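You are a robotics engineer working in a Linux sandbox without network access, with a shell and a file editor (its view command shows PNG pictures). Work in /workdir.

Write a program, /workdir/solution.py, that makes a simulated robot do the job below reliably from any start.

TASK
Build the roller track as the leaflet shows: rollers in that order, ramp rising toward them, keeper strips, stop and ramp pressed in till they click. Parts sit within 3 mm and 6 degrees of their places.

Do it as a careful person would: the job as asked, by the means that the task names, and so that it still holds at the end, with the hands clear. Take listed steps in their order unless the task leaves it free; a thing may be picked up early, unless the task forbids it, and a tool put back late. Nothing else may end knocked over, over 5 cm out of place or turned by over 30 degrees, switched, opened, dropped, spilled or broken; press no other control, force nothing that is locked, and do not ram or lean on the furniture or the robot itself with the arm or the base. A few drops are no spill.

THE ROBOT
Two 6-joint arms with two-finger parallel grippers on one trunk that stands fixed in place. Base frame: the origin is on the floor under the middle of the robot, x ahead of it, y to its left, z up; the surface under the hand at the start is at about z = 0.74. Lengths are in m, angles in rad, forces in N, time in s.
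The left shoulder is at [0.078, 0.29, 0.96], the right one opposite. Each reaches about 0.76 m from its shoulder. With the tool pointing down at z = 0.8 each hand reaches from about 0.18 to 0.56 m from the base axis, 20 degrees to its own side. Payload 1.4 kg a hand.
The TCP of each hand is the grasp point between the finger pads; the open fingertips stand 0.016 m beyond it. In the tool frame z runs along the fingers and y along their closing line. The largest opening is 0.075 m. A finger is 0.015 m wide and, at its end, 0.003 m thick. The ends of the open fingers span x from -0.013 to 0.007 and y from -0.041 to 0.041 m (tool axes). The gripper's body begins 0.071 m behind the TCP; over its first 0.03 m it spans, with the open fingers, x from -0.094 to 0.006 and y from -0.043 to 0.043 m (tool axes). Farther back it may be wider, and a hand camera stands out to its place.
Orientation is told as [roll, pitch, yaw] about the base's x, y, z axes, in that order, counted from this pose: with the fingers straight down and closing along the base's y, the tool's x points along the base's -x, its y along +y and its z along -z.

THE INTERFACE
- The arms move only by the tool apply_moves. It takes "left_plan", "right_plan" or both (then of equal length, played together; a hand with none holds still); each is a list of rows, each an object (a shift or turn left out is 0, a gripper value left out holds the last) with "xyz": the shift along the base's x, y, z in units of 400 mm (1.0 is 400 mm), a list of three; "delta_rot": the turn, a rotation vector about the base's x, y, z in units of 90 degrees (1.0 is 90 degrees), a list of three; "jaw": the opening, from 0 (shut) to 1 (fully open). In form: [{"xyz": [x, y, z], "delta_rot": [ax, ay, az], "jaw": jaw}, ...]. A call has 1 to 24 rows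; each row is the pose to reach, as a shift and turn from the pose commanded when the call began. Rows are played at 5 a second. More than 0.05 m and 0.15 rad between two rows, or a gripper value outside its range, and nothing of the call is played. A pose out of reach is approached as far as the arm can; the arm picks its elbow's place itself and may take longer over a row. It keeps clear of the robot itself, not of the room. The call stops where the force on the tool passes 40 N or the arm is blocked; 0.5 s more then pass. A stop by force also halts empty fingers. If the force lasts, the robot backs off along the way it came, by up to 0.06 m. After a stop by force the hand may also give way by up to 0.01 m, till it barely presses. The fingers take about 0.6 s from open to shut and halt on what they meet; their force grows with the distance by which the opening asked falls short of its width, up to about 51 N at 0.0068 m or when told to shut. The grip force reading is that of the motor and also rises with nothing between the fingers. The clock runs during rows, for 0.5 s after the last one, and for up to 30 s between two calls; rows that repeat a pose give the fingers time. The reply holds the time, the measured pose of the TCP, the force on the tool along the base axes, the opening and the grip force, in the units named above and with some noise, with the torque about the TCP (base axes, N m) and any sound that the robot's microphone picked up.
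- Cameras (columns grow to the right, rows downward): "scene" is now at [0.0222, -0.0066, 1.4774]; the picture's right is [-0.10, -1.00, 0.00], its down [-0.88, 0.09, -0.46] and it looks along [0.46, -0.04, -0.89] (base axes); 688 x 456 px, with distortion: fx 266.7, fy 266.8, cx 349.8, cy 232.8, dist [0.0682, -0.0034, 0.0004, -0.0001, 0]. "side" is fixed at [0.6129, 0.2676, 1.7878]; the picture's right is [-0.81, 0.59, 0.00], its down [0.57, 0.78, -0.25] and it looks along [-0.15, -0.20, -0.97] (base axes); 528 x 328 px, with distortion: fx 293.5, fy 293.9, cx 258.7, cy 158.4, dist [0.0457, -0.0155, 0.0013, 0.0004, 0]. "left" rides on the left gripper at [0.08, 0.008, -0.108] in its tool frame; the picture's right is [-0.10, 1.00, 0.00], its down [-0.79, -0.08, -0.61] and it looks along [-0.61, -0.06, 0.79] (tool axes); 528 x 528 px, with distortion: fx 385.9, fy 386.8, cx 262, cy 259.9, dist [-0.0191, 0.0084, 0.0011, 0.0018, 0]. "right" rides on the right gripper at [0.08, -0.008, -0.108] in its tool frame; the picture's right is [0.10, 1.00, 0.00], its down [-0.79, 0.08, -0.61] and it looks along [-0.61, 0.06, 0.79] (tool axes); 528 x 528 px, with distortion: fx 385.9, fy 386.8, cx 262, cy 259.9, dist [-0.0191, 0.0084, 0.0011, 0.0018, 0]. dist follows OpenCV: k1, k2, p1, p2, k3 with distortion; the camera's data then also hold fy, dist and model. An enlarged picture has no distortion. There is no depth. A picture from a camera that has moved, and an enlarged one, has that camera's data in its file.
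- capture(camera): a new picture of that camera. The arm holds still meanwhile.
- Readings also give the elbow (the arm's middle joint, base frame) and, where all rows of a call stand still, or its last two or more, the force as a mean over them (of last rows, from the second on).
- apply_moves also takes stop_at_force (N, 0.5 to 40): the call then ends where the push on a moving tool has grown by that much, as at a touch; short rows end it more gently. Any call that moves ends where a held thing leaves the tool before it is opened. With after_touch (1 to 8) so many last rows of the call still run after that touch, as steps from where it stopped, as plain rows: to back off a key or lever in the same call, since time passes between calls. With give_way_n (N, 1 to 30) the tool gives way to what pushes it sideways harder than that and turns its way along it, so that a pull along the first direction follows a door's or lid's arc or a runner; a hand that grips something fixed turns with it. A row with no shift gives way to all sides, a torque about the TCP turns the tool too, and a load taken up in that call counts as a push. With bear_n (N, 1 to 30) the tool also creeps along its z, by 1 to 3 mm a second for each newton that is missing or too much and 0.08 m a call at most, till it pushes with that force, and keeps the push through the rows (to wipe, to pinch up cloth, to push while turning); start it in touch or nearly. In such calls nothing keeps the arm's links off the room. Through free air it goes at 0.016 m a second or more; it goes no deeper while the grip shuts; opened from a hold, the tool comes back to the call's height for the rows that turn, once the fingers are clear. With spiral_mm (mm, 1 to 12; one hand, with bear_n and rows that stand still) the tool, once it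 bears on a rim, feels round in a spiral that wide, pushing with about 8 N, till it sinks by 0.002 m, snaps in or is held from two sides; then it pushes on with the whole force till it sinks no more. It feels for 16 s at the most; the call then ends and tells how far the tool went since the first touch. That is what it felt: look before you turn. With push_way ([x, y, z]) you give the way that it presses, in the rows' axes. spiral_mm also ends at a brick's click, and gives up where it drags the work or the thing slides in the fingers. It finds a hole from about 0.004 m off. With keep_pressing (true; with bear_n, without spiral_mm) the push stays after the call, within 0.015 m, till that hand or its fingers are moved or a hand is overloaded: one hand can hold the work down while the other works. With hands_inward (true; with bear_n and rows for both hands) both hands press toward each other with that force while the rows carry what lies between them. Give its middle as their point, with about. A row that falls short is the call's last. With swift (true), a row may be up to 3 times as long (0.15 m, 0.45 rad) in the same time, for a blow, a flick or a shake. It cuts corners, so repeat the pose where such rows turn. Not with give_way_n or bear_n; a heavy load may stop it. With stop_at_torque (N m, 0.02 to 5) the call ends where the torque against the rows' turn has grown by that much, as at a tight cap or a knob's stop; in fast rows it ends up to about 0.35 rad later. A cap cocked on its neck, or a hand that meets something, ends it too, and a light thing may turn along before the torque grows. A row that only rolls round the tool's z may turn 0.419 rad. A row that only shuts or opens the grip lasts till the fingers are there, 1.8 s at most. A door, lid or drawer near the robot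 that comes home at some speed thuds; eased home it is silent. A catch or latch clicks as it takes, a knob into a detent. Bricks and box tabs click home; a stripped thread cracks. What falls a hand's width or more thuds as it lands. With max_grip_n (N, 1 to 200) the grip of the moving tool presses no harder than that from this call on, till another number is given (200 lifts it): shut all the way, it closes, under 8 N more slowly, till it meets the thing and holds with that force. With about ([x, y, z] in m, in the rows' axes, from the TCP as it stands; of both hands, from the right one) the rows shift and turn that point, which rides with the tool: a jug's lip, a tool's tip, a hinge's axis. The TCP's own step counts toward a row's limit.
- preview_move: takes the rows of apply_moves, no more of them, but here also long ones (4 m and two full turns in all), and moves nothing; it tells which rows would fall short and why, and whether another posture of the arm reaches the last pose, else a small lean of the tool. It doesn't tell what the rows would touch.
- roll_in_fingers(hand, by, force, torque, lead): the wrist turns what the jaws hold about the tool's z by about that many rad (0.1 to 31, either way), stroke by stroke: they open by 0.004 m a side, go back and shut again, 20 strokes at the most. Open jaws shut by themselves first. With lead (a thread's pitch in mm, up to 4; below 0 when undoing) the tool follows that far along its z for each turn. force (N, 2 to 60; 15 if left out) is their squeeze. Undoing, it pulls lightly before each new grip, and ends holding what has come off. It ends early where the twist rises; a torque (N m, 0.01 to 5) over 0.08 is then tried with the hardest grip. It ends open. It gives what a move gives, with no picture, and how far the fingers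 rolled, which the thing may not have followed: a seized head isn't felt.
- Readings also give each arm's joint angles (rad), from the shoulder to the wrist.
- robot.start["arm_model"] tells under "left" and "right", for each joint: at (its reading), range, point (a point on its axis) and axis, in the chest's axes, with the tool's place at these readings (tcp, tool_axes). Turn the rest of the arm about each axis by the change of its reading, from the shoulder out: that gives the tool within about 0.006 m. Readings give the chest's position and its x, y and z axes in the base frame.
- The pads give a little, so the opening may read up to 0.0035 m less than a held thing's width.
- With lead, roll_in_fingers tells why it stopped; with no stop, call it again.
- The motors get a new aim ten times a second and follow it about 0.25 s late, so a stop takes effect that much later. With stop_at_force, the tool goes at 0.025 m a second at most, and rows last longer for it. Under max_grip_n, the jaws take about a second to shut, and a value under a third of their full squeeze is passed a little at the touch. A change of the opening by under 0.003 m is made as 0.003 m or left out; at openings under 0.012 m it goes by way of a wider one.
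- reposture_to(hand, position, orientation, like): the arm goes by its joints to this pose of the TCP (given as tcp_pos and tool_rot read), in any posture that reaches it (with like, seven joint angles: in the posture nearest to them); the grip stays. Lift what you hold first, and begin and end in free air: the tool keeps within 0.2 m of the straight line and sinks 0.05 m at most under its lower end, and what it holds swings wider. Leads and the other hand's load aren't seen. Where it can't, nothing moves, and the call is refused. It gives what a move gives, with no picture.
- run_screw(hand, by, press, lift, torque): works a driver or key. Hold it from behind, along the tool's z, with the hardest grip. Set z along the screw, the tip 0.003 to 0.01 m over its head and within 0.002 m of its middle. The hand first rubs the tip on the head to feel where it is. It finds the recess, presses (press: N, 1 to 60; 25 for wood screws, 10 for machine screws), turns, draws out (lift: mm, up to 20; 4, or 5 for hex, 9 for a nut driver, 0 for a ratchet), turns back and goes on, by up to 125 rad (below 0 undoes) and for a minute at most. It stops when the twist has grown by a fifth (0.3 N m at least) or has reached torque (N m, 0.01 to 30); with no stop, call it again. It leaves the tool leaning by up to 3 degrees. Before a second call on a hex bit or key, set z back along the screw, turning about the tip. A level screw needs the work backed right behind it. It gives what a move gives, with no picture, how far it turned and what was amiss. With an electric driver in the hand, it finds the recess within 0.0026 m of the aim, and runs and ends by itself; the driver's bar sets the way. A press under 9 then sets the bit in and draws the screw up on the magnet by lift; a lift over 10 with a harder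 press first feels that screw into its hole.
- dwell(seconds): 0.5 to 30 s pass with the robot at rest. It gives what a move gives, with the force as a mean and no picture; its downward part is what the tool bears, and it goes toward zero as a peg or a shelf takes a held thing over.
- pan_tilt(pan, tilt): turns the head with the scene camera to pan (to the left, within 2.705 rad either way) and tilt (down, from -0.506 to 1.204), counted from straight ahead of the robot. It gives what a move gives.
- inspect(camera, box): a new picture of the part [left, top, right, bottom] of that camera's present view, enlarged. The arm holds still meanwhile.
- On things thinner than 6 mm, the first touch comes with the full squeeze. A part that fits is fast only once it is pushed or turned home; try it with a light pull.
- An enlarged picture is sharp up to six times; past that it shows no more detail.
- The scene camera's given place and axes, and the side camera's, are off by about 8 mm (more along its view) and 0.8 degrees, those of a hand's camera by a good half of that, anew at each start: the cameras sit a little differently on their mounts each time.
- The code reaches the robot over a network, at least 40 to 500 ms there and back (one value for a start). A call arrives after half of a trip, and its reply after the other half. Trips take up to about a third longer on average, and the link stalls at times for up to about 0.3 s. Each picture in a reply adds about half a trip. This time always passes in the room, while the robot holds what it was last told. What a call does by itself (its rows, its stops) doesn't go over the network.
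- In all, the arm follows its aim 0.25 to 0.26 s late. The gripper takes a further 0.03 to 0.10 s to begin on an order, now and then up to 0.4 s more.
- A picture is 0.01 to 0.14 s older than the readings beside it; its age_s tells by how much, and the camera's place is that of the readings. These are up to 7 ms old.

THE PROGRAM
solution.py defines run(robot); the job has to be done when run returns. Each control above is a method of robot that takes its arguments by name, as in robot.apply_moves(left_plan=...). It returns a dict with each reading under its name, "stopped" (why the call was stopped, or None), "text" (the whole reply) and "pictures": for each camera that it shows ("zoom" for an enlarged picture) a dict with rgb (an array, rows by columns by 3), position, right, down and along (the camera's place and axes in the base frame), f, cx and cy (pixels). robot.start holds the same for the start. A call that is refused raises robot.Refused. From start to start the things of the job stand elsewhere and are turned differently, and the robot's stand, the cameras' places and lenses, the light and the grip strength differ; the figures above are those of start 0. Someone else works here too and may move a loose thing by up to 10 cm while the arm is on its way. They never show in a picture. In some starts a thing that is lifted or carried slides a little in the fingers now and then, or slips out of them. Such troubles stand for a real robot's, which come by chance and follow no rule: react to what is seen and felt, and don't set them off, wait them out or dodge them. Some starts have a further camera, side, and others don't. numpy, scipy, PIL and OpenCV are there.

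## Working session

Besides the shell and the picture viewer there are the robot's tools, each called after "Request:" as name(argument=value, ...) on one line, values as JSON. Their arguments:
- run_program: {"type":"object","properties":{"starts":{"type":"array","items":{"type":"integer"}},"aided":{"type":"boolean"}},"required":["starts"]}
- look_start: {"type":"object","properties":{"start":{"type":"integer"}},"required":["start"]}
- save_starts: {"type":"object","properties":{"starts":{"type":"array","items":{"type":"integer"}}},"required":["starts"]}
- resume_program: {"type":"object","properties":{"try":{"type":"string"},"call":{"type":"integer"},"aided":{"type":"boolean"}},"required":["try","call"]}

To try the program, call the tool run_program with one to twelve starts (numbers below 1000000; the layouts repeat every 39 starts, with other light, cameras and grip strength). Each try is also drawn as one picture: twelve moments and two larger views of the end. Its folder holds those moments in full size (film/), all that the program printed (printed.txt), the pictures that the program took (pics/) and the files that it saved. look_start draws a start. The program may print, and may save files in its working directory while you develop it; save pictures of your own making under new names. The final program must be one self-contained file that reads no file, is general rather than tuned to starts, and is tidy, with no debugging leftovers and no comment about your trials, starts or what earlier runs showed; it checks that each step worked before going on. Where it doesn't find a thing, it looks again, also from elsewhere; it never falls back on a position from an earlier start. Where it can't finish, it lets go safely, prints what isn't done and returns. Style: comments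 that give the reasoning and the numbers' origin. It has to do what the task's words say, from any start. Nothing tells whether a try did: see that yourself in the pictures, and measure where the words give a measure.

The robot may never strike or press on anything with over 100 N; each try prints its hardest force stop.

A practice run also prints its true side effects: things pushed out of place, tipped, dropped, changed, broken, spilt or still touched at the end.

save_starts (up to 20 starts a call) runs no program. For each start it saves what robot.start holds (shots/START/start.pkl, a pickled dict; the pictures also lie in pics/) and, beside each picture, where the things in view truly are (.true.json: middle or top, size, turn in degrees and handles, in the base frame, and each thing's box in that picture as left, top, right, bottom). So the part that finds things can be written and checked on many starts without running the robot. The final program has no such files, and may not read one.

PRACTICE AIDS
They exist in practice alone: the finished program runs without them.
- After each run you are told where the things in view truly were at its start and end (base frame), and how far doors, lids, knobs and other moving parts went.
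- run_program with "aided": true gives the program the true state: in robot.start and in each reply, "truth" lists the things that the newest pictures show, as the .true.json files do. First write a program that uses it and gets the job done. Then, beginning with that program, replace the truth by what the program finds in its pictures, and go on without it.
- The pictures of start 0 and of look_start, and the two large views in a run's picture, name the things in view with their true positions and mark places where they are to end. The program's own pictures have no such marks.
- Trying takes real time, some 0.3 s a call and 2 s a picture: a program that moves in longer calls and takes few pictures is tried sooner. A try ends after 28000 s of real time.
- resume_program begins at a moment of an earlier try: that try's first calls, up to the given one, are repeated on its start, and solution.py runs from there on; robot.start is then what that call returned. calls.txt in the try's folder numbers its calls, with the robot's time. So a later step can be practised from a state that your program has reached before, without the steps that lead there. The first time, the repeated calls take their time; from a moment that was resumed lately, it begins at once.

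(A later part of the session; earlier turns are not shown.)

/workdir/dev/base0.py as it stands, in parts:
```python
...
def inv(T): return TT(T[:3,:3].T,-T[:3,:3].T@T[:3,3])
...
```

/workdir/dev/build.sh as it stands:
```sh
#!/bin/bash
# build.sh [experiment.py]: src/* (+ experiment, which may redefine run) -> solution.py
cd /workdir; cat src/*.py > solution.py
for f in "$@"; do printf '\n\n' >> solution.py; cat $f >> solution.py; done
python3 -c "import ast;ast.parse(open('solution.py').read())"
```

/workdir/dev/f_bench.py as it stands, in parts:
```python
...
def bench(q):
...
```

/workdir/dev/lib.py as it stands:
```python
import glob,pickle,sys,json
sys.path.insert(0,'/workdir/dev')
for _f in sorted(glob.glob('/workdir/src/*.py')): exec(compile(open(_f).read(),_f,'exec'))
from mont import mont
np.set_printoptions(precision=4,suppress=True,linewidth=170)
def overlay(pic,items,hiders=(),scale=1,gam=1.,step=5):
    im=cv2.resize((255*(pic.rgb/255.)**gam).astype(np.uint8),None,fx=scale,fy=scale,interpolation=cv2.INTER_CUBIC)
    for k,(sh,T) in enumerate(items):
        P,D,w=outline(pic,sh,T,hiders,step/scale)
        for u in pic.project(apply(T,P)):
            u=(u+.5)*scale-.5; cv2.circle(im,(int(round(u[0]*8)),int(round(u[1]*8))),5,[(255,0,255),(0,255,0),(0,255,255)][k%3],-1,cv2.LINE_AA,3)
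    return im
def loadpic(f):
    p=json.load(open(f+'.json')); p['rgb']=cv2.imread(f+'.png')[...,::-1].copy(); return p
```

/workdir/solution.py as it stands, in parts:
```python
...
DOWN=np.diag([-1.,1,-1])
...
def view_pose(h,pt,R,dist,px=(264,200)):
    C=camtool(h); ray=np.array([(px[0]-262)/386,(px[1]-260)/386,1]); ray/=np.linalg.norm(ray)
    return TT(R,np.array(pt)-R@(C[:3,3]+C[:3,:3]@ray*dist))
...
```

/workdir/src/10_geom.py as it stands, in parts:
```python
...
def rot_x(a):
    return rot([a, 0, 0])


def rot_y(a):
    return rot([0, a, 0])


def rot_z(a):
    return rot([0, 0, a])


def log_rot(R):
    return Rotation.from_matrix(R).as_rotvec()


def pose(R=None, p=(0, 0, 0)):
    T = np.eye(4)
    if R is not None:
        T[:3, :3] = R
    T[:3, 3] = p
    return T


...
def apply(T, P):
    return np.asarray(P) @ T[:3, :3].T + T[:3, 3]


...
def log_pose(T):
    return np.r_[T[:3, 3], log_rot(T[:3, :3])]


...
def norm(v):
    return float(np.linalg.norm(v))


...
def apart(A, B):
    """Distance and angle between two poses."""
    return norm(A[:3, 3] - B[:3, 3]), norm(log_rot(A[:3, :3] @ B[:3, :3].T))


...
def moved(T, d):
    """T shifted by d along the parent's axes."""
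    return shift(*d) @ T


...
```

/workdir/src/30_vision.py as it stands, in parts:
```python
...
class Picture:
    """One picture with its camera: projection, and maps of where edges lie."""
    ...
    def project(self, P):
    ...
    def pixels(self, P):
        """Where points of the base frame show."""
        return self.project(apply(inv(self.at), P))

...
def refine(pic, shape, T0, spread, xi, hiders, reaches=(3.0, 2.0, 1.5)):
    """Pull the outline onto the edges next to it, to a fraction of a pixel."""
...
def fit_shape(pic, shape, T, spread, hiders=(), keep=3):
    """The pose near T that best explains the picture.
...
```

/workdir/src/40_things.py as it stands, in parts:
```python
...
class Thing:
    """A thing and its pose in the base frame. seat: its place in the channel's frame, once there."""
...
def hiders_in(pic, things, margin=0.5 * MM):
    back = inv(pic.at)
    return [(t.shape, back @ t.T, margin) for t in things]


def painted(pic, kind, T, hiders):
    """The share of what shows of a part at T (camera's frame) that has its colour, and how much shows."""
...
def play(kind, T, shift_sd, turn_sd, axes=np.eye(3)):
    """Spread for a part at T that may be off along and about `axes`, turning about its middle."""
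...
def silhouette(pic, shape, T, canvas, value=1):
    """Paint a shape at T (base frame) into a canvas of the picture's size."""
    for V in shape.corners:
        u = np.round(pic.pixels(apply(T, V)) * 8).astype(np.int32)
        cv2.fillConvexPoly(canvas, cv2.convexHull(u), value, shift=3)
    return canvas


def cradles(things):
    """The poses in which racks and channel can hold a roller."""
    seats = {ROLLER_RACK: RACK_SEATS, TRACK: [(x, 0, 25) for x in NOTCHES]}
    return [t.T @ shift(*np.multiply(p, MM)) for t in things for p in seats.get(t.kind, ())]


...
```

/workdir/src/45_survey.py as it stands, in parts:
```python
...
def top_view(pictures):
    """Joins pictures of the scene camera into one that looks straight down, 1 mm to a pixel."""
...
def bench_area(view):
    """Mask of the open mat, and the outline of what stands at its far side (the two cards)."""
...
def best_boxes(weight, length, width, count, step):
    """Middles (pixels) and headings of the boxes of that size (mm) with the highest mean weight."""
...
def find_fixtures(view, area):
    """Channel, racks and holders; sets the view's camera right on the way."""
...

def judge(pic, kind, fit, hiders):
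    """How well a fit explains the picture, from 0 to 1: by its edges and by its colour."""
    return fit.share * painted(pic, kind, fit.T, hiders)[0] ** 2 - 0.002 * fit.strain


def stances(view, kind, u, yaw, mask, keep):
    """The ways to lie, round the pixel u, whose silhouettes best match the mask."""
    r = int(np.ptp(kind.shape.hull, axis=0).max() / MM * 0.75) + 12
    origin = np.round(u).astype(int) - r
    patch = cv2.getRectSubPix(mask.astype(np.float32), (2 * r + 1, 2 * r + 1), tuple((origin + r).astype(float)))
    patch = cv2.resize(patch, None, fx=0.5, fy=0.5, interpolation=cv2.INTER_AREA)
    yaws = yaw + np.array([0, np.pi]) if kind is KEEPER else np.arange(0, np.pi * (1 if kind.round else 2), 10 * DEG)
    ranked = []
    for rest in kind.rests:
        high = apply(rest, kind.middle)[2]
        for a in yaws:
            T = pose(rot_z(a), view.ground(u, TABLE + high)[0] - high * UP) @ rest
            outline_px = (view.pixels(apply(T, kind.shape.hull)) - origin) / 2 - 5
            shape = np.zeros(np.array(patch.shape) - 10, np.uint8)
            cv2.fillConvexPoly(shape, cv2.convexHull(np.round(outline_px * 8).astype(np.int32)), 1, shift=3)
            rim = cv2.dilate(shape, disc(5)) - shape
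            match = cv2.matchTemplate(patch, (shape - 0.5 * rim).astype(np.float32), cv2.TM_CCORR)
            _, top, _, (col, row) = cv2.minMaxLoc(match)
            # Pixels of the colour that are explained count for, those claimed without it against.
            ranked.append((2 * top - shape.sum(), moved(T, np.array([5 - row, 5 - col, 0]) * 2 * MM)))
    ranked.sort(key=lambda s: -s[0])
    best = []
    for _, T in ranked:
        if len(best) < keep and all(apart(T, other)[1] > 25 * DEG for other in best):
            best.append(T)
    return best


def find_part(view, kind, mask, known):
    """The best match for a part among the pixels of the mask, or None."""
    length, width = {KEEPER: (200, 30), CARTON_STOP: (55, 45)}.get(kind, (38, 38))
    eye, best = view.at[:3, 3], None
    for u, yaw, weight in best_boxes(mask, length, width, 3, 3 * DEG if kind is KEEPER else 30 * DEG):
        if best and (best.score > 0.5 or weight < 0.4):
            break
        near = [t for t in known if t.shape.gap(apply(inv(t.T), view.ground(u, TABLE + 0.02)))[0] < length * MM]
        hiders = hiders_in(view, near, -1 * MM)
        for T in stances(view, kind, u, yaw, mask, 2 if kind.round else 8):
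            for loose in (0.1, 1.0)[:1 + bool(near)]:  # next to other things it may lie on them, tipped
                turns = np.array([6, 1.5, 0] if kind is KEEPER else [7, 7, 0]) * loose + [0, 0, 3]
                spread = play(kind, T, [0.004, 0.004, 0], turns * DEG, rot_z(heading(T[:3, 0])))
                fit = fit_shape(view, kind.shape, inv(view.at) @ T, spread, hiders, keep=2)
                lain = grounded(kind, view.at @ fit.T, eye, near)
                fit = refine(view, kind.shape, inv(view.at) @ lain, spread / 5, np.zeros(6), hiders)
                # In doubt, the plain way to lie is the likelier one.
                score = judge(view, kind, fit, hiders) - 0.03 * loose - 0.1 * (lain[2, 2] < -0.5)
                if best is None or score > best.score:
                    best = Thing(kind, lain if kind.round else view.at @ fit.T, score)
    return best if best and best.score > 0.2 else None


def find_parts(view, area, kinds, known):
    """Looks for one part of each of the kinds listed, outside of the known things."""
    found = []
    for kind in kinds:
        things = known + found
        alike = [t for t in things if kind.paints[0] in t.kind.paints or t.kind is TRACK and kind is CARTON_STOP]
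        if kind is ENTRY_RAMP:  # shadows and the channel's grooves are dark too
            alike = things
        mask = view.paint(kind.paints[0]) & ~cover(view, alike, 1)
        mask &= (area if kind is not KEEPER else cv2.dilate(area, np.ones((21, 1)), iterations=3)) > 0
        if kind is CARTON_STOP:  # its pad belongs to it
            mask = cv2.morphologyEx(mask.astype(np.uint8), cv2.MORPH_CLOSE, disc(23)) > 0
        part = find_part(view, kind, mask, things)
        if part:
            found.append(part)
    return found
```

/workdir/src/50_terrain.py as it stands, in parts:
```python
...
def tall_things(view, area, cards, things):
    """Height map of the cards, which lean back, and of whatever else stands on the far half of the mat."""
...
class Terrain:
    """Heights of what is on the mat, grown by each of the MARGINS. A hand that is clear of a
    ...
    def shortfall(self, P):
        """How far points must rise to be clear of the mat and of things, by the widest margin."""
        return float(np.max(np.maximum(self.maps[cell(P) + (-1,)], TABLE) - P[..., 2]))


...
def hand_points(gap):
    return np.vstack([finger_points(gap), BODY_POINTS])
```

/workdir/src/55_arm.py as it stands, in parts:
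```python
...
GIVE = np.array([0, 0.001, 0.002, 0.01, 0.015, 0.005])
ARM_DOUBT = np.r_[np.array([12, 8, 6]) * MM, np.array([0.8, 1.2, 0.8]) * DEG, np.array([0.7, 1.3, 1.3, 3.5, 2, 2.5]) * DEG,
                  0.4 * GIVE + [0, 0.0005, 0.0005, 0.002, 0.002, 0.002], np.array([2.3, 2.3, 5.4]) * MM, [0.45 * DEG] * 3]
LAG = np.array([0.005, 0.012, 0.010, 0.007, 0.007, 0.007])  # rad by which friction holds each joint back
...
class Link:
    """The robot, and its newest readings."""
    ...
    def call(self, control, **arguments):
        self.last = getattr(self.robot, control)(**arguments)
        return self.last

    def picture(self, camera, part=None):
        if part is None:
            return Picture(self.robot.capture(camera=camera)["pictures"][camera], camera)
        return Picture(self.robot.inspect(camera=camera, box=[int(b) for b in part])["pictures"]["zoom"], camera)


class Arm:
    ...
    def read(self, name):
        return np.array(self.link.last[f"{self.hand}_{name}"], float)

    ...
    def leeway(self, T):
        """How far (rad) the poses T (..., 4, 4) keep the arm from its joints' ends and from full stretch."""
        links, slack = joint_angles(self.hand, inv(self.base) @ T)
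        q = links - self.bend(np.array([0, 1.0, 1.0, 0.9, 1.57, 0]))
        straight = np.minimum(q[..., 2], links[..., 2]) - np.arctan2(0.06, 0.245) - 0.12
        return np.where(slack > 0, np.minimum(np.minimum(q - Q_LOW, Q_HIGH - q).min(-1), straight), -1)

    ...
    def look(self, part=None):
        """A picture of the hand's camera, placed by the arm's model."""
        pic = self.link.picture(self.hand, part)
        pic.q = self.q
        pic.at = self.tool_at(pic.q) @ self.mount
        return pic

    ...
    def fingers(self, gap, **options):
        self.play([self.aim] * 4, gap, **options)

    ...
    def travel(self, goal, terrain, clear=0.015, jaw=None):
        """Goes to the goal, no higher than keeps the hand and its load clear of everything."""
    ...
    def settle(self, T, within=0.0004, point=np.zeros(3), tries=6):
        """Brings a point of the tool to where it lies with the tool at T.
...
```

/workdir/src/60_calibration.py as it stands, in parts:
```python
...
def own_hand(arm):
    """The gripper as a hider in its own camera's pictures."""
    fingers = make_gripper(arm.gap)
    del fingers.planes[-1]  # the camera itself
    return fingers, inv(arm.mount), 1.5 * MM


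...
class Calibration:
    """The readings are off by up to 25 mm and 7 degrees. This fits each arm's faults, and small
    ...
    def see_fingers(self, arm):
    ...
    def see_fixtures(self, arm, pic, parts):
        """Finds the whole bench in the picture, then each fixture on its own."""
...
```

View /tmp/m.png

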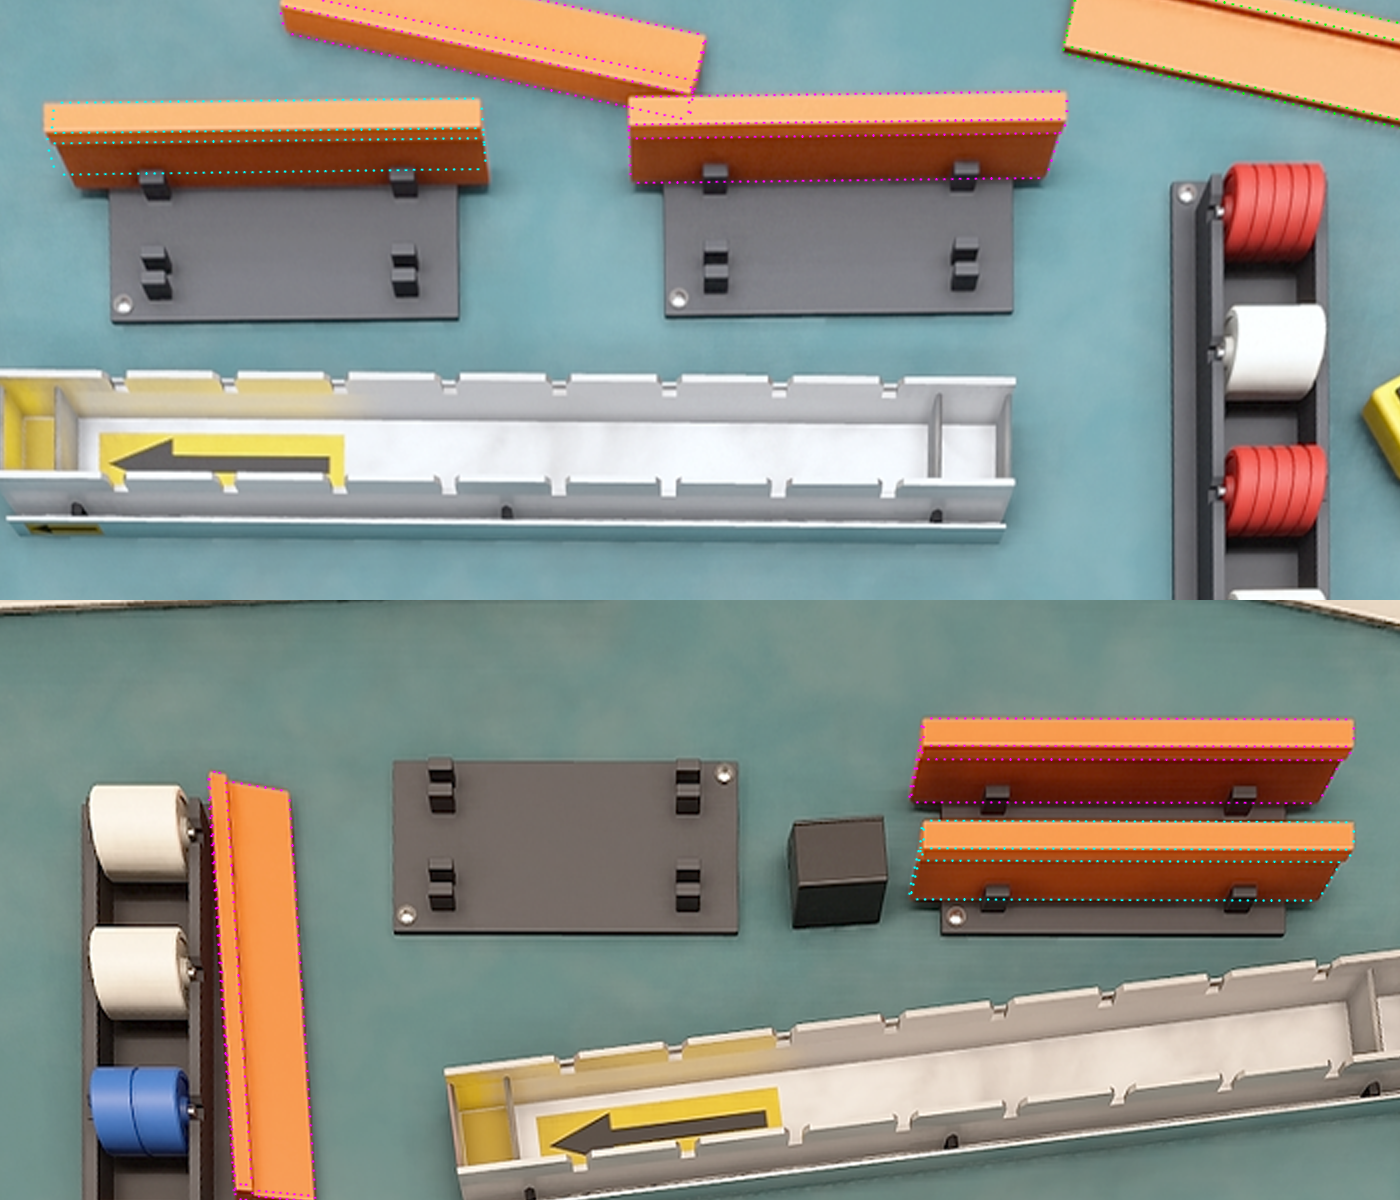

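```bash
cd /workdir && python3 - <<'E'
s=open('src/45_survey.py').read()
a=s.index('def judge('); b=s.index('def stances(')
s=s[:a]+'''def judge(pic, kind, fit, hiders, mask=None):
    """How well a fit explains the picture, from 0 to 1: by its edges, by its colour, and by
    how little of the mask (the colour that is still unexplained) lies right round it."""
    score = fit.share * painted(pic, kind, fit.T, hiders)[0] ** 2 - 0.002 * fit.strain
    if mask is not None:
        u = pic.project(apply(fit.T, kind.shape.hull))
        ring = np.zeros(mask.shape, np.uint8)
        for width, value in ((9, 1), (4, 0)):
            cv2.polylines(ring, [cv2.convexHull(np.round(u).astype(np.int32))], True, value, width)
        inside = silhouette(pic, kind.shape, pic.at @ fit.T, np.zeros_like(ring))
        score *= 1 - mask[ring > inside].mean() if (ring > inside).any() else 0
    return score


'''+s[b:]
s=s.replace("fit = refine(view, kind.shape, inv(view.at) @ lain, spread / 5, np.zeros(6), hiders)","fit = fit_shape(view, kind.shape, inv(view.at) @ lain, spread * [0.4, 0.4, 0, 0.2, 0.2, 0.2], hiders, 2)")
s=s.replace("score = judge(view, kind, fit, hiders) - 0.03","score = judge(view, kind, fit, hiders, mask) - 0.03")
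open('src/45_survey.py','w').write(s)
E
cat > /tmp/t.py <<'E'
exec(open('/workdir/dev/layouts.py').read().split("if __name__")[0])
_j=judge
def judge(pic,kind,fit,h,m):
    r=_j(pic,kind,fit,h,m); T=pic.at@fit.T
    if kind is ENTRY_RAMP: print('      share %.2f paint %.2f strain %.1f -> %.2f'%(fit.share,painted(pic,kind,fit.T,h)[0],fit.strain,r),T[:3,3])
    return r
for s in (29,):
    L=pickle.load(open(f'runs/009_start{s}/log.pkl','rb'))
    view=top_view([Picture(l['pic'],'scene') for l in L[:7]]); area,cards=bench_area(view)
    fx=find_fixtures(view,area); P=find_parts(view,area,[KEEPER]*4+[ROLLERS['blue']]+[ROLLERS['red']]*2+[ROLLERS['white']]*5+[CARTON_STOP,ENTRY_RAMP],fx); print([p.kind.name for p in P])
E
python3 /tmp/t.py | tail -12
```

```text
      share 0.85 paint 1.00 strain 0.1 -> 0.83 [ 0.5933 -0.0895  0.7431]
      share 0.77 paint 0.99 strain 0.1 -> 0.72 [ 0.5853 -0.0897  0.774 ]
      share 0.79 paint 0.98 strain 0.1 -> 0.75 [ 0.5861 -0.089   0.7775]
      share 0.72 paint 0.87 strain 0.3 -> 0.53 [ 0.584  -0.109   0.7621]
      share 0.72 paint 0.87 strain 0.1 -> 0.53 [ 0.5836 -0.1089  0.7624]
      share 0.44 paint 0.77 strain 0.1 -> 0.26 [ 0.591  -0.0881  0.7405]
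      share 0.44 paint 0.76 strain 1.2 -> 0.25 [ 0.5846 -0.0866  0.7422]
      share 0.46 paint 0.83 strain 0.1 -> 0.29 [ 0.5772 -0.0691  0.7617]
      share 0.54 paint 0.93 strain 0.3 -> 0.42 [ 0.5801 -0.0689  0.7638]
      share 0.59 paint 0.88 strain 0.9 -> 0.45 [ 0.6022 -0.1096  0.755 ]
      share 0.62 paint 0.88 strain 0.1 -> 0.48 [ 0.6017 -0.1094  0.7551]
['keeper strip', 'keeper strip', 'keeper strip', 'keeper strip', 'blue roller', 'red roller', 'red roller', 'white roller', 'white roller', 'white roller', 'white roller', 'stop', 'ramp']
```

```bash
cd /workdir && python3 - <<'E'
s=open('src/45_survey.py').read()
s=s.replace('''    eye, best = view.at[:3, 3], None
    for u, yaw, weight''','''    eye, best = view.at[:3, 3], None
    for seat in cradles(known) * kind.round:
        free = all(norm(t.middle - seat[:3, 3]) > 0.02 for t in known if t.kind.round)
        if free and painted(view, kind, inv(view.at) @ seat, hiders_in(view, known))[0] > 0.75:
            fit = fit_shape(view, kind.shape, inv(view.at) @ seat, play(kind, seat, [0.0015, 0.0015, 0], 0.01))
            if fit.share > 0.45:
                return Thing(kind, seat, fit.share)
    for u, yaw, weight''')
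open('src/45_survey.py','w').write(s)
E
python3 dev/t_survey.py 1 3 7 21 29 > /tmp/a.txt & python3 dev/t_survey.py 28 11 32 36 37; wait; cat /tmp/a.txt
cat > src/70_bench.py <<'E'


# ---------------------------------------------------------------- the bench as the robot knows it

PARTS = [KEEPER] * 4 + [ROLLERS["blue"]] + [ROLLERS["red"]] * 2 + [ROLLERS["white"]] * 5 + [CARTON_STOP, ENTRY_RAMP]


def tool_turn(yaw, out=0.0, lean=0.0):
    """Tool orientation by its yaw, its tilt away from the camera's side and its lean, in degrees."""
    return rot_z(yaw * DEG) @ rot_y(-out * DEG) @ rot_x(lean * DEG) @ DOWN


class Bench:
    def __init__(self, robot):
        self.link = Link(robot)
        self.arms = [Arm(self.link, hand) for hand in HANDS]
        self.tall = np.zeros(GRID, np.float32)
        self.fixtures, self.parts = [], []

    @property
    def things(self):
        """All that lies on the bench."""
        return self.fixtures + [p for p in self.parts if all(p is not arm.held for arm in self.arms)]

    @property
    def channel(self):
        return self.fixtures[0]

    def terrain(self, *without):
        return Terrain(self.tall, [t for t in self.things if t not in without])

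    def park(self, arm):
        """Out of the scene camera's view and of the other arm's way."""
        side = SIDE[arm.hand]
        goal = pose(tool_turn(45 * side), [0.2, 0.52 * side, 1.0])
        if apart(arm.T, goal)[0] > 0.03:
            arm.travel(goal, self.terrain(), 0.03)

    def overview(self):
        """The bench from above: the scene camera's whole view, and seven enlarged parts of it."""
        for arm in self.arms:
            self.park(arm)
        whole = self.link.picture("scene")
        pictures = [whole]
        half = 0.31 * whole.f[0] * np.array([1, whole.size[1] / whole.size[0]])
        for x, y in [(0.29, y) for y in (0.47, 0.16, -0.16, -0.47)] + [(0.63, y) for y in (0.38, 0, -0.38)]:
            u = np.clip(whole.pixels(np.array([x, y, TABLE])), half + 1, whole.size - half - 1)
            pictures.append(self.link.picture("scene", np.r_[u - half, u + half]))
        return top_view(pictures)

    def survey(self):
        self.link.call("pan_tilt", pan=0.0, tilt=1.0)
        view = self.overview()
        self.area, cards = bench_area(view)
        self.fixtures = find_fixtures(view, self.area)
        self.eye = view.at
        self.parts = find_parts(view, self.area, PARTS, self.fixtures)
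        self.tall = tall_things(view, self.area, cards, self.things)
        return view

    def sight_poses(self, arm):
        """Views of the fixtures, with the wrist in all the ways that the work will need."""
        side = SIDE[arm.hand]
        ends = [apply(self.channel.T, [x, 0, 0.02]) for x in (-0.15, 0.15)]
        end, middle = max(ends, key=lambda p: p[1] * side), self.channel.middle
        rack, holder = [max((t.middle for t in self.fixtures if t.kind is kind), key=lambda p: p[1] * side, default=end)
                        for kind in (ROLLER_RACK, STRIP_HOLDER)]
        for point, yaw, out, lean, distance in (
                (end, -20, 0, 0, 0.36), (end, 0, 20, 0, 0.27), (end, 40, 0, -15, 0.28), (rack, 80, 0, 0, 0.27),
                (rack, 0, -10, 15, 0.28), (end, -50, -15, 0, 0.29), (end, -90, 0, 0, 0.25), (holder, -90, 0, 25, 0.26),
                (middle, -80, 25, 10, 0.26), (middle, -40, 10, -20, 0.27), (middle, -10, 30, 0, 0.25),
                (end, 0, -10, 0, 0.25)):
            yield view_pose(arm, tool_turn(yaw * side, out, lean * side), point, distance)

    def calibrate(self):
        calibration = Calibration(self.arms, self.fixtures)
        terrain = self.terrain()
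        for arm in self.arms:
            for gap in (0.02, FULL_GAP):
                arm.fingers(gap)
                note(arm.hand, "fingers", calibration.see_fingers(arm))
            for i, T in enumerate(self.sight_poses(arm)):
                T = moved(T, UP * max(0.0, terrain.shortfall(apply(T, hand_points(FULL_GAP))) + 0.055))
                if arm.leeway(T) > 0.08:
                    arm.travel(T, terrain, 0.055)
                    arm.settle(T, tries=1)
                    pic = arm.look()
                    pic.hand = own_hand(arm)
                    was = pic.at
                    r = calibration.see_fixtures(arm, pic, self.parts)
                    note(i, r, np.round(log_pose(inv(was) @ pic.at) * ([1e3] * 3 + [1 / DEG] * 3), 1))
                    keep("cal", pic, arm)
            self.park(arm)
        return calibration
E
cat > dev/dbg.py <<'E'
import pickle
np.set_printoptions(precision=4,suppress=True,linewidth=200)
LOG=[]; NOTES=[]
def note(*a):
    NOTES.append(' '.join(str(x) for x in a)); open('notes.txt','a').write(NOTES[-1]+'\n')
def keep(tag,pic,arm=None,**k):
    LOG.append(dict(tag=tag,rgb=cv2.imencode('.png',pic.rgb)[1],f=pic.f,c=pic.c,dist=pic.dist,told=pic.told,at=pic.at,q=getattr(pic,'q',None),camera=pic.camera,gap=arm and arm.gap,mount=arm and arm.mount,**k))
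def dump(**k): pickle.dump(dict(log=LOG,**k),open('log.pkl','wb'))
def mmdeg(T): return np.round(log_pose(T)*([1e3]*3+[1/DEG]*3),1)
E
cat > dev/x_cal.py <<'E'
def run(robot):
    b=Bench(robot); t0=time.time()
    try:
        keep('view',b.survey()); note([(t.kind.name,round(t.score,2)) for t in b.things])
        c=b.calibrate()
        for a in b.arms: note(a.hand,np.round(a.fault/ARM_DOUBT,1),a.lag)
        note('fix',np.round(c.x[48:].reshape(-1,3)*[1e3,1e3,1/DEG],2).tolist())
        ter=b.terrain()
        for a in b.arms:
            s=SIDE[a.hand]
            for x,yaw,out in ((.13,0,0),(.08,-90,0),(.2,-90,25),(.03,0,20)):
                p=max([apply(b.channel.T,[k*x,0,.075]) for k in(1,-1)],key=lambda p:p[1]*s)
                T=pose(tool_turn(yaw*s,out),p); T=moved(T,UP*max(0,ter.shortfall(apply(T,hand_points(FULL_GAP)))))
                if a.leeway(T)<.05: continue
                a.travel(T,ter); r=a.settle(T); pic=a.look()
                f=fit_shape(pic,CHANNEL,inv(pic.at)@b.channel.T,np.diag([.002]*3+[.01]*3),[own_hand(a)])
                seen=b.channel.T@inv(f.T)@inv(a.mount); keep('test',pic,a)
                note(a.hand,yaw,out,'tries',r[0],np.round(r[1]*1e3,1),'share %.2f'%f.share,'model err',np.round((seen-a.T)[:3,3]*1e3,1),np.round(log_rot(seen[:3,:3]@a.T[:3,:3].T)/DEG,2))
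            b.park(a)
        print('time',b.link.last['time_s'],time.time()-t0)
    finally: dump(things=[(t.kind.name,t.T) for t in b.things])
E
dev/build.sh dev/dbg.py dev/x_cal.py
```

```text
== start 28 t 0.4 1.9 4.1 cards 3 fix [0.83, 0.81, 0.76, 0.67, 0.63] parts 14
== start 11 t 0.3 2.0 3.8 cards 4 fix [0.84, 0.85, 0.73, 0.76, 0.68] parts 14
   keeper strip  sc 0.57 err [-2.4  1.   2.2] tilt 82/90 xaxis [-0.08  1.   -0.  ] yaw 94/94
== start 32 t 0.3 1.9 3.8 cards 2 fix [0.83, 0.84, 0.78, 0.68, 0.65] parts 14
== start 36 t 0.3 1.9 4.0 cards 2 fix [0.86, 0.84, 0.76, 0.81, 0.76] parts 14
   keeper strip  sc 0.86 err [-1.4  1.5  2.1] tilt 86/82 xaxis [0.29 0.96 0.02] yaw 72/72
== start 37 t 0.3 1.9 3.8 cards 2 fix [0.84, 0.84, 0.85, 0.8, 0.69] parts 14
   unmatched white roller [ 0.358  -0.1369  0.765 ] 0.48
   keeper strip  sc 0.81 err [-0.1  0.5  1.8] tilt 71/74 xaxis [ 1. -0.  0.] yaw -0/0
   keeper strip  sc 0.65 err [ 0.5  1.2 -1.2] tilt 81/90 xaxis [ 0.1  1.  -0. ] yaw 84/85
== start 1 t 0.4 1.8 3.8 cards 2 fix [0.84, 0.85, 0.78, 0.75, 0.71] parts 14
== start 3 t 0.3 2.1 4.2 cards 2 fix [0.82, 0.84, 0.8, 0.82, 0.76] parts 14
== start 7 t 0.3 1.8 4.6 cards 2 fix [0.84, 0.83, 0.79, 0.64, 0.58] parts 14
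   white roller  sc 0.39 err [ 0.6 -0.3  0. ] tilt 0/11 xaxis [1.   0.01 0.  ] yaw 0/0
== start 21 t 0.3 1.9 3.8 cards 4 fix [0.81, 0.83, 0.71, 0.77, 0.7] parts 14
   keeper strip  sc 0.60 err [-1.1 -0.5  1.6] tilt 81/90 xaxis [-0.41  0.91 -0.  ] yaw 115/115
== start 29 t 0.3 1.8 4.5 cards 2 fix [0.85, 0.82, 0.73, 0.85, 0.6] parts 13
```

Request:
run_program(starts=[0,13])

```text
start 0: the program crashed; ended at 31 s after 17 calls; force stops 0; side effects: none; picture: runs/010_start0/film.png
truly, at the start (base frame, m): track channel middle [0.367, 0.03, 0.756], turned -92.0 degrees; plain roller middle [0.306, 0.335, 0.763], turned 0.0 degrees; brake roller middle [0.372, -0.335, 0.763], turned 0.0 degrees; plain roller middle [0.437, 0.335, 0.763], turned 0.0 degrees; plain roller middle [0.504, 0.335, 0.763], turned 0.0 degrees; brake roller middle [0.503, -0.335, 0.763], turned 0.0 degrees; plain roller middle [0.437, -0.335, 0.763], turned 0.0 degrees; plain roller middle [0.305, -0.335, 0.763], turned 0.0 degrees; entry roller middle [0.371, 0.335, 0.763], turned 0.0 degrees; keeper strip middle [0.635, 0.174, 0.745], turned 91.0 degrees; keeper strip middle [0.486, 0.136, 0.763], turned 73.0 degrees; keeper strip middle [0.49, -0.135, 0.763], turned -90.0 degrees; keeper strip middle [0.603, -0.068, 0.745], turned 101.0 degrees; carton stop middle [0.251, -0.124, 0.751], turned -154.0 degrees; entry ramp middle [0.257, 0.185, 0.755], turned -75.0 degrees
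truly, at the end (base frame, m): track channel middle [0.367, 0.03, 0.756], turned -92.0 degrees; plain roller middle [0.306, 0.335, 0.763], turned 0.0 degrees; brake roller middle [0.372, -0.335, 0.763], turned 0.0 degrees; plain roller middle [0.437, 0.335, 0.763], turned 0.0 degrees; plain roller middle [0.504, 0.335, 0.763], turned 0.0 degrees; brake roller middle [0.503, -0.335, 0.763], turned 0.0 degrees; plain roller middle [0.437, -0.335, 0.763], turned 0.0 degrees; plain roller middle [0.305, -0.335, 0.763], turned 0.0 degrees; entry roller middle [0.371, 0.335, 0.763], turned 0.0 degrees; keeper strip middle [0.635, 0.174, 0.745], turned 91.0 degrees; keeper strip middle [0.486, 0.136, 0.763], turned 73.0 degrees; keeper strip middle [0.49, -0.135, 0.763], turned -90.0 degrees; keeper strip middle [0.603, -0.068, 0.745], turned 101.0 degrees; carton stop middle [0.251, -0.124, 0.751], turned -154.0 degrees; entry ramp middle [0.257, 0.185, 0.755], turned -75.0 degrees
solution.py:1333: RuntimeWarning: divide by zero encountered in power
  H, g = np.diag(self.prior ** -2), -self.x / self.prior ** 2
solution.py:1333: RuntimeWarning: invalid value encountered in divide
  H, g = np.diag(self.prior ** -2), -self.x / self.prior ** 2
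  r = _umath_linalg.det(a, signature=signature)
Traceback (most recent call last):
  File "solution.py", line 1500, in run
    c=b.calibrate()
  File "solution.py", line 1469, in calibrate
    note(arm.hand, "fingers", calibration.see_fingers(arm))
                              ~~~~~~~~~~~~~~~~~~~~~~~^^^^^
  File "solution.py", line 1365, in see_fingers
    self.solve()
    ~~~~~~~~~~^^
  File "solution.py", line 1348, in solve
    miss, W = log_pose(inv(expected) @ fit.T), np.linalg.inv(noise)
              ~~~~~~~~^^^^^^^^^^^^^^^^^^^^^^^
  File "solution.py", line 66, in log_pose
    return np.r_[T[:3, 3], log_rot(T[:3, :3])]
                           ~~~~~~~^^^^^^^^^^^
  File "solution.py", line 37, in log_rot
    return Rotation.from_matrix(R).as_rotvec()
           ~~~~~~~~~~~~~~~~~~~~^^^
  File "scipy/spatial/transform/_rotation.pyx", line 1159, in scipy.spatial.transform._rotation.Rotation.from_matrix
numpy.linalg.LinAlgError: SVD did not converge

start 13: the program crashed; ended at 26 s after 16 calls; force stops 0; side effects: none; picture: runs/010_start13/film.png
truly, at the start (base frame, m): track channel middle [0.375, -0.097, 0.756], turned 88.0 degrees; plain roller middle [0.306, 0.235, 0.763], turned 0.0 degrees; brake roller middle [0.372, -0.435, 0.763], turned 0.0 degrees; plain roller middle [0.437, 0.235, 0.763], turned 0.0 degrees; plain roller middle [0.504, 0.235, 0.763], turned 0.0 degrees; brake roller middle [0.503, -0.435, 0.763], turned 0.0 degrees; plain roller middle [0.437, -0.435, 0.763], turned 0.0 degrees; plain roller middle [0.305, -0.435, 0.763], turned 0.0 degrees; entry roller middle [0.371, 0.235, 0.763], turned 0.0 degrees; keeper strip middle [0.636, 0.085, 0.745], turned -85.0 degrees; keeper strip middle [0.539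, 0.035, 0.763], turned -90.0 degrees; keeper strip middle [0.49, -0.235, 0.763], turned -90.0 degrees; keeper strip middle [0.523, -0.26, 0.763], turned -90.0 degrees; carton stop middle [0.614, -0.115, 0.751], turned 172.0 degrees; entry ramp middle [0.258, 0.141, 0.755], turned -129.0 degrees
truly, at the end (base frame, m): track channel middle [0.375, -0.097, 0.756], turned 88.0 degrees; plain roller middle [0.306, 0.235, 0.763], turned 0.0 degrees; brake roller middle [0.372, -0.435, 0.763], turned 0.0 degrees; plain roller middle [0.437, 0.235, 0.763], turned 0.0 degrees; plain roller middle [0.504, 0.235, 0.763], turned 0.0 degrees; brake roller middle [0.503, -0.435, 0.763], turned 0.0 degrees; plain roller middle [0.437, -0.435, 0.763], turned 0.0 degrees; plain roller middle [0.305, -0.435, 0.763], turned 0.0 degrees; entry roller middle [0.371, 0.235, 0.763], turned 0.0 degrees; keeper strip middle [0.636, 0.085, 0.745], turned -85.0 degrees; keeper strip middle [0.539, 0.035, 0.763], turned -90.0 degrees; keeper strip middle [0.49, -0.235, 0.763], turned -90.0 degrees; keeper strip middle [0.523, -0.26, 0.763], turned -90.0 degrees; carton stop middle [0.614, -0.115, 0.751], turned 172.0 degrees; entry ramp middle [0.258, 0.141, 0.755], turned -129.0 degrees
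solution.py:1333: RuntimeWarning: divide by zero encountered in power
  H, g = np.diag(self.prior ** -2), -self.x / self.prior ** 2
solution.py:1333: RuntimeWarning: invalid value encountered in divide
  H, g = np.diag(self.prior ** -2), -self.x / self.prior ** 2
  r = _umath_linalg.det(a, signature=signature)
Traceback (most recent call last):
  File "solution.py", line 1500, in run
    c=b.calibrate()
  File "solution.py", line 1469, in calibrate
    note(arm.hand, "fingers", calibration.see_fingers(arm))
                              ~~~~~~~~~~~~~~~~~~~~~~~^^^^^
  File "solution.py", line 1365, in see_fingers
    self.solve()
    ~~~~~~~~~~^^
  File "solution.py", line 1348, in solve
    miss, W = log_pose(inv(expected) @ fit.T), np.linalg.inv(noise)
              ~~~~~~~~^^^^^^^^^^^^^^^^^^^^^^^
  File "solution.py", line 66, in log_pose
    return np.r_[T[:3, 3], log_rot(T[:3, :3])]
                           ~~~~~~~^^^^^^^^^^^
  File "solution.py", line 37, in log_rot
    return Rotation.from_matrix(R).as_rotvec()
           ~~~~~~~~~~~~~~~~~~~~^^^
  File "scipy/spatial/transform/_rotation.pyx", line 1159, in scipy.spatial.transform._rotation.Rotation.from_matrix
numpy.linalg.LinAlgError: SVD did not converge
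```

```bash
cd /workdir && python3 - <<'E'
s=open('src/55_arm.py').read()
s=s.replace("0.4 * GIVE + [0, 0.0005, 0.0005, 0.002, 0.002, 0.002]","0.5 * GIVE + 0.0007")
open('src/55_arm.py','w').write(s)
s=open('src/45_survey.py').read()
a=s.index("    for seat in cradles(known) * kind.round:"); b=s.index("    for u, yaw, weight in best_boxes(mask")
s=s[:a]+s[b:]
s=s.replace('''def find_part(view, kind, mask, known):''','''def find_cradled(view, kind, known):
    """The best match for a roller in the free seats of racks and channel, or None."""
    found = []
    hiders = hiders_in(view, known, -1 * MM)
    for t in known:
        for seat in cradles([t]):
            T = inv(view.at) @ seat
            free = all(norm(u.middle - seat[:3, 3]) > 0.02 for u in known if u.kind.round)
            if free and painted(view, kind, T, hiders)[0] > 0.6:
                fit = fit_shape(view, kind.shape, T, play(kind, seat, [0.0015, 0.0015, 0], 0.01), hiders)
                # The empty channel is white and full of edges, too.
                found.append(Thing(kind, seat, fit.share - 0.3 * (t.kind is TRACK and "white" in kind.paints)))
    return max((t for t in found if t.score > 0.3), key=lambda t: t.score, default=None)


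def find_part(view, kind, mask, known):''')
s=s.replace("        part = find_part(view, kind, mask, things)\n","        part = kind.round and find_cradled(view, kind, things) or find_part(view, kind, mask, things)\n")
open('src/45_survey.py','w').write(s)
E
python3 dev/t_survey.py 7 29 > /tmp/a.txt & python3 dev/t_survey.py 28 37; wait; cat /tmp/a.txt; dev/build.sh dev/dbg.py dev/x_cal.py
```

```text
== start 28 t 0.4 2.0 4.1 cards 3 fix [0.83, 0.81, 0.76, 0.67, 0.63] parts 14
== start 37 t 0.3 1.9 4.3 cards 2 fix [0.84, 0.84, 0.85, 0.8, 0.69] parts 14
   keeper strip  sc 0.81 err [-0.1  0.5  1.8] tilt 71/74 xaxis [ 1. -0.  0.] yaw -0/0
   keeper strip  sc 0.65 err [ 0.5  1.3 -1.2] tilt 81/90 xaxis [ 0.1  1.  -0. ] yaw 84/85
== start 7 t 0.4 2.0 4.1 cards 2 fix [0.84, 0.83, 0.79, 0.64, 0.58] parts 14
== start 29 t 0.3 1.9 4.2 cards 2 fix [0.85, 0.82, 0.73, 0.85, 0.6] parts 14
```

Request:
run_program(starts=[0], aided=true)

```text
start 0: the program ran to its end; ended at 407 s after 180 calls; force stops 0; side effects: none; picture: runs/011_start0/film.png
truly, at the start (base frame, m): track channel middle [0.367, 0.03, 0.756], turned -92.0 degrees; plain roller middle [0.306, 0.335, 0.763], turned 0.0 degrees; brake roller middle [0.372, -0.335, 0.763], turned 0.0 degrees; plain roller middle [0.437, 0.335, 0.763], turned 0.0 degrees; plain roller middle [0.504, 0.335, 0.763], turned 0.0 degrees; brake roller middle [0.503, -0.335, 0.763], turned 0.0 degrees; plain roller middle [0.437, -0.335, 0.763], turned 0.0 degrees; plain roller middle [0.305, -0.335, 0.763], turned 0.0 degrees; entry roller middle [0.371, 0.335, 0.763], turned 0.0 degrees; keeper strip middle [0.635, 0.174, 0.745], turned 91.0 degrees; keeper strip middle [0.486, 0.136, 0.763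], turned 73.0 degrees; keeper strip middle [0.49, -0.135, 0.763], turned -90.0 degrees; keeper strip middle [0.603, -0.068, 0.745], turned 101.0 degrees; carton stop middle [0.251, -0.124, 0.751], turned -154.0 degrees; entry ramp middle [0.257, 0.185, 0.755], turned -75.0 degrees
truly, at the end (base frame, m): track channel middle [0.367, 0.03, 0.756], turned -92.0 degrees; plain roller middle [0.306, 0.335, 0.763], turned 0.0 degrees; brake roller middle [0.372, -0.335, 0.763], turned 0.0 degrees; plain roller middle [0.437, 0.335, 0.763], turned 0.0 degrees; plain roller middle [0.504, 0.335, 0.763], turned 0.0 degrees; brake roller middle [0.503, -0.335, 0.763], turned 0.0 degrees; plain roller middle [0.437, -0.335, 0.763], turned 0.0 degrees; plain roller middle [0.305, -0.335, 0.763], turned 0.0 degrees; entry roller middle [0.371, 0.335, 0.763], turned 0.0 degrees; keeper strip middle [0.635, 0.174, 0.745], turned 91.0 degrees; keeper strip middle [0.486, 0.136, 0.763], turned 73.0 degrees; keeper strip middle [0.49, -0.135, 0.763], turned -90.0 degrees; keeper strip middle [0.603, -0.068, 0.745], turned 101.0 degrees; carton stop middle [0.251, -0.124, 0.751], turned -154.0 degrees; entry ramp middle [0.257, 0.185, 0.755], turned -75.0 degrees
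time 406.5 150.5464437007904
```

```bash
cd /workdir && cat $(ls -d runs/*_start0 | tail -1)/notes.txt
```

```text
[('channel', np.float64(0.81)), ('rack', np.float64(0.84)), ('rack', np.float64(0.84)), ('holder', np.float64(0.76)), ('holder', np.float64(0.71)), ('keeper strip', np.float64(0.83)), ('keeper strip', np.float64(0.84)), ('keeper strip', np.float64(0.88)), ('keeper strip', np.float64(0.86)), ('blue roller', np.float64(0.87)), ('red roller', np.float64(0.84)), ('red roller', np.float64(0.75)), ('white roller', np.float64(0.93)), ('white roller', np.float64(0.91)), ('white roller', np.float64(0.9)), ('white roller', np.float64(0.88)), ('white roller', np.float64(0.87)), ('stop', np.float64(0.82)), ('ramp', np.float64(0.68))]
left fingers 0.8849162288438958
left fingers 0.8902108372028832
0 (np.float64(0.7641212564426476), [(0.8, 3998), (0.77, 1126), (0.0, 0), (0.0, 0), (0.86, 468)]) [ 5.2  2.7 -3.8  1.   1.2 -2.1]
1 (np.float64(0.8174206769854799), [(0.87, 3723), (0.9, 662), (0.0, 0), (0.89, 106), (0.85, 318)]) [ 2.5 -1.4  2.5 -0.3  0.   0.2]
2 (np.float64(0.7990104121887454), [(0.86, 3488), (0.88, 790), (0.0, 0), (0.0, 0), (0.85, 448)]) [ 0.1  0.5  0.6 -0.2  0.5  0.1]
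3 (np.float64(0.7257632310899376), [(0.83, 739), (0.85, 1578), (0.0, 0), (0.0, 0), (0.93, 52)]) [-2.5 -0.9  0.4 -0.2  0.2  0.1]
4 (np.float64(0.7321420198751608), [(0.84, 1744), (0.64, 1699), (0.0, 0), (0.0, 0), (0.98, 84)]) [-0.5  1.2 -1.1 -0.4  0.1  0. ]
5 (np.float64(0.6721105839864785), [(0.69, 3437), (0.84, 610), (0.0, 0), (0.0, 0), (0.83, 416)]) [-0.3 -0.2 -0.5 -0.1 -0.  -0.1]
6 (np.float64(0.7335500217848517), [(0.78, 4090), (0.0, 0), (0.0, 0), (0.0, 0), (0.79, 524)]) [-0.1 -0.8 -0.4 -0.1 -0.2 -0.2]
7 (np.float64(0.7001473917148074), [(0.83, 1407), (0.0, 0), (0.0, 0), (0.78, 281), (0.72, 974)]) [ 0.9  0.6 -0.9  0.1  0.1  0.2]
8 (np.float64(0.7528764412728647), [(0.81, 3794), (0.0, 0), (0.8, 530), (0.87, 275), (0.84, 148)]) [ 1.2 -0.7  0.4 -0.  -0.1 -0. ]
9 (np.float64(0.7400203742055619), [(0.78, 4316), (0.0, 0), (0.81, 284), (0.82, 471), (0.93, 141)]) [ 0.6 -0.4 -0.5 -0.  -0.1 -0.1]
10 (np.float64(0.7959768633242886), [(0.88, 4684), (0.0, 0), (0.86, 108), (0.86, 229), (0.84, 252)]) [-0.1 -0.2  0.8 -0.2 -0.   0.3]
11 (np.float64(0.7483070674702116), [(0.77, 4461), (0.91, 708), (0.0, 0), (0.0, 0), (0.89, 490)]) [-0.1  0.2 -0.3 -0.2 -0.   0. ]
right fingers 0.8655095403774549
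right fingers 0.8926275994998403
0 (np.float64(0.7778256571870987), [(0.8, 4334), (0.79, 37), (0.9, 559), (0.89, 364), (0.79, 196)]) [ 4.8  0.7  1.1 -3.   0.2 -0.8]
1 (np.float64(0.796793698540285), [(0.89, 3495), (0.0, 0), (0.8, 382), (0.9, 296), (0.98, 50)]) [-1.  -1.9 -0.  -0.5 -0.1 -0.3]
2 (np.float64(0.7964106566384952), [(0.84, 3276), (0.0, 0), (0.78, 341), (0.93, 404), (0.92, 69)]) [ 1.3 -1.6  1.  -0.4 -0.5 -0.2]
3 (np.float64(0.7556513460681501), [(0.0, 0), (0.0, 0), (0.85, 1542), (0.93, 32), (0.0, 0)]) [ 0.4 -1.9  0.5 -0.3 -0.2 -0.1]
4 (np.float64(0.5585430835914676), [(0.79, 595), (0.0, 0), (0.62, 1598), (0.98, 52), (0.0, 0)]) [-0.2  0.9 -1.9 -0.1  0.2  0.2]
6 (np.float64(0.6662739495190172), [(0.68, 3680), (0.0, 0), (0.0, 0), (0.82, 452), (0.0, 0)]) [ 0.8 -1.7 -0.4 -0.1  0.2  0.3]
7 (np.float64(0.685736948250008), [(0.84, 607), (0.0, 0), (0.0, 0), (0.73, 1028), (0.73, 284)]) [-0.1 -0.6 -0.9  0.1  0.1 -0. ]
8 (np.float64(0.7432638039195637), [(0.78, 3880), (0.74, 560), (0.0, 0), (0.86, 76), (0.82, 399)]) [-0.6 -0.6  0.4 -0.1  0.1 -0. ]
9 (np.float64(0.6931662727039098), [(0.75, 3869), (0.75, 438), (0.0, 0), (0.87, 145), (0.77, 456)]) [-0.1 -0.7 -0.3 -0.1  0.   0.2]
10 (np.float64(0.8172434758290661), [(0.87, 4686), (0.77, 204), (0.0, 0), (0.9, 174), (0.88, 100)]) [ 0.4 -0.7  0.3 -0.3 -0.  -0.2]
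11 (np.float64(0.7267583091650175), [(0.78, 3922), (0.0, 0), (0.88, 160), (0.87, 610), (0.0, 0)]) [ 0.2 -0.3 -0.3 -0.3  0.   0.1]
left [ 0.9  0.8 -0.3  0.3 -0.8  0.3 -0.3 -0.1  0.1  0.7 -0.3  0.8  0.   0.2 -0.1 -0.1  0.3  0.1 -0.  -0.1  0.2  0.1 -0.   0.4] [0.0045 0.0102 0.0093 0.0116 0.0079 0.004 ]
right [-0.   0.5 -0.1 -0.  -0.9  0.2  0.2 -0.3  0.2 -0.5  0.1 -0.1  0.  -0.   0.4 -0.2  0.1 -0.1 -0.5  1.   1.4  0.5 -0.4 -0. ] [0.005  0.0119 0.0063 0.0059 0.0081 0.0068]
fix [[0.05, -0.59, 0.03], [-0.43, 0.31, 0.05], [-0.01, -0.68, -0.06], [0.71, 0.32, 0.05], [0.25, -0.01, -0.22]]
left 0 0 tries 5 [-0.7  0.3  0.8] share 0.88 model err [-0.8  0.2  0.2] [ 0.04 -0.05  0.01]
left -90 0 tries 3 [ 0.3  0.2 -0.3] share 0.84 model err [-0.1  0.4 -0.1] [ 0.24  0.19 -0.05]
left -90 25 tries 3 [ 0.1  0.1 -0.1] share 0.80 model err [-0.5  0.7 -1.3] [ 0.    0.34 -0.01]
left 0 20 tries 0 [0.3 0.1 0.1] share 0.86 model err [-0.1 -0.1  0. ] [-0.08 -0.21 -0.14]
right 0 0 tries 2 [-0.4 -0.1 -0. ] share 0.78 model err [-0.6 -0.8 -0.3] [ 0.01  0.17 -0.01]
right -90 0 tries 3 [ 0.1  0.1 -0.2] share 0.79 model err [-0.4 -1.  -0.4] [-0.21  0.24 -0.  ]
right -90 25 tries 3 [-0.   0.5 -0.5] share 0.73 model err [-0.7 -1.3 -0.4] [-0.02  0.24  0.09]
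right 0 20 tries 0 [-0.3 -0.1  0.1] share 0.86 model err [-0.5 -0.3 -0.4] [-0.04 -0.16  0.01]
```

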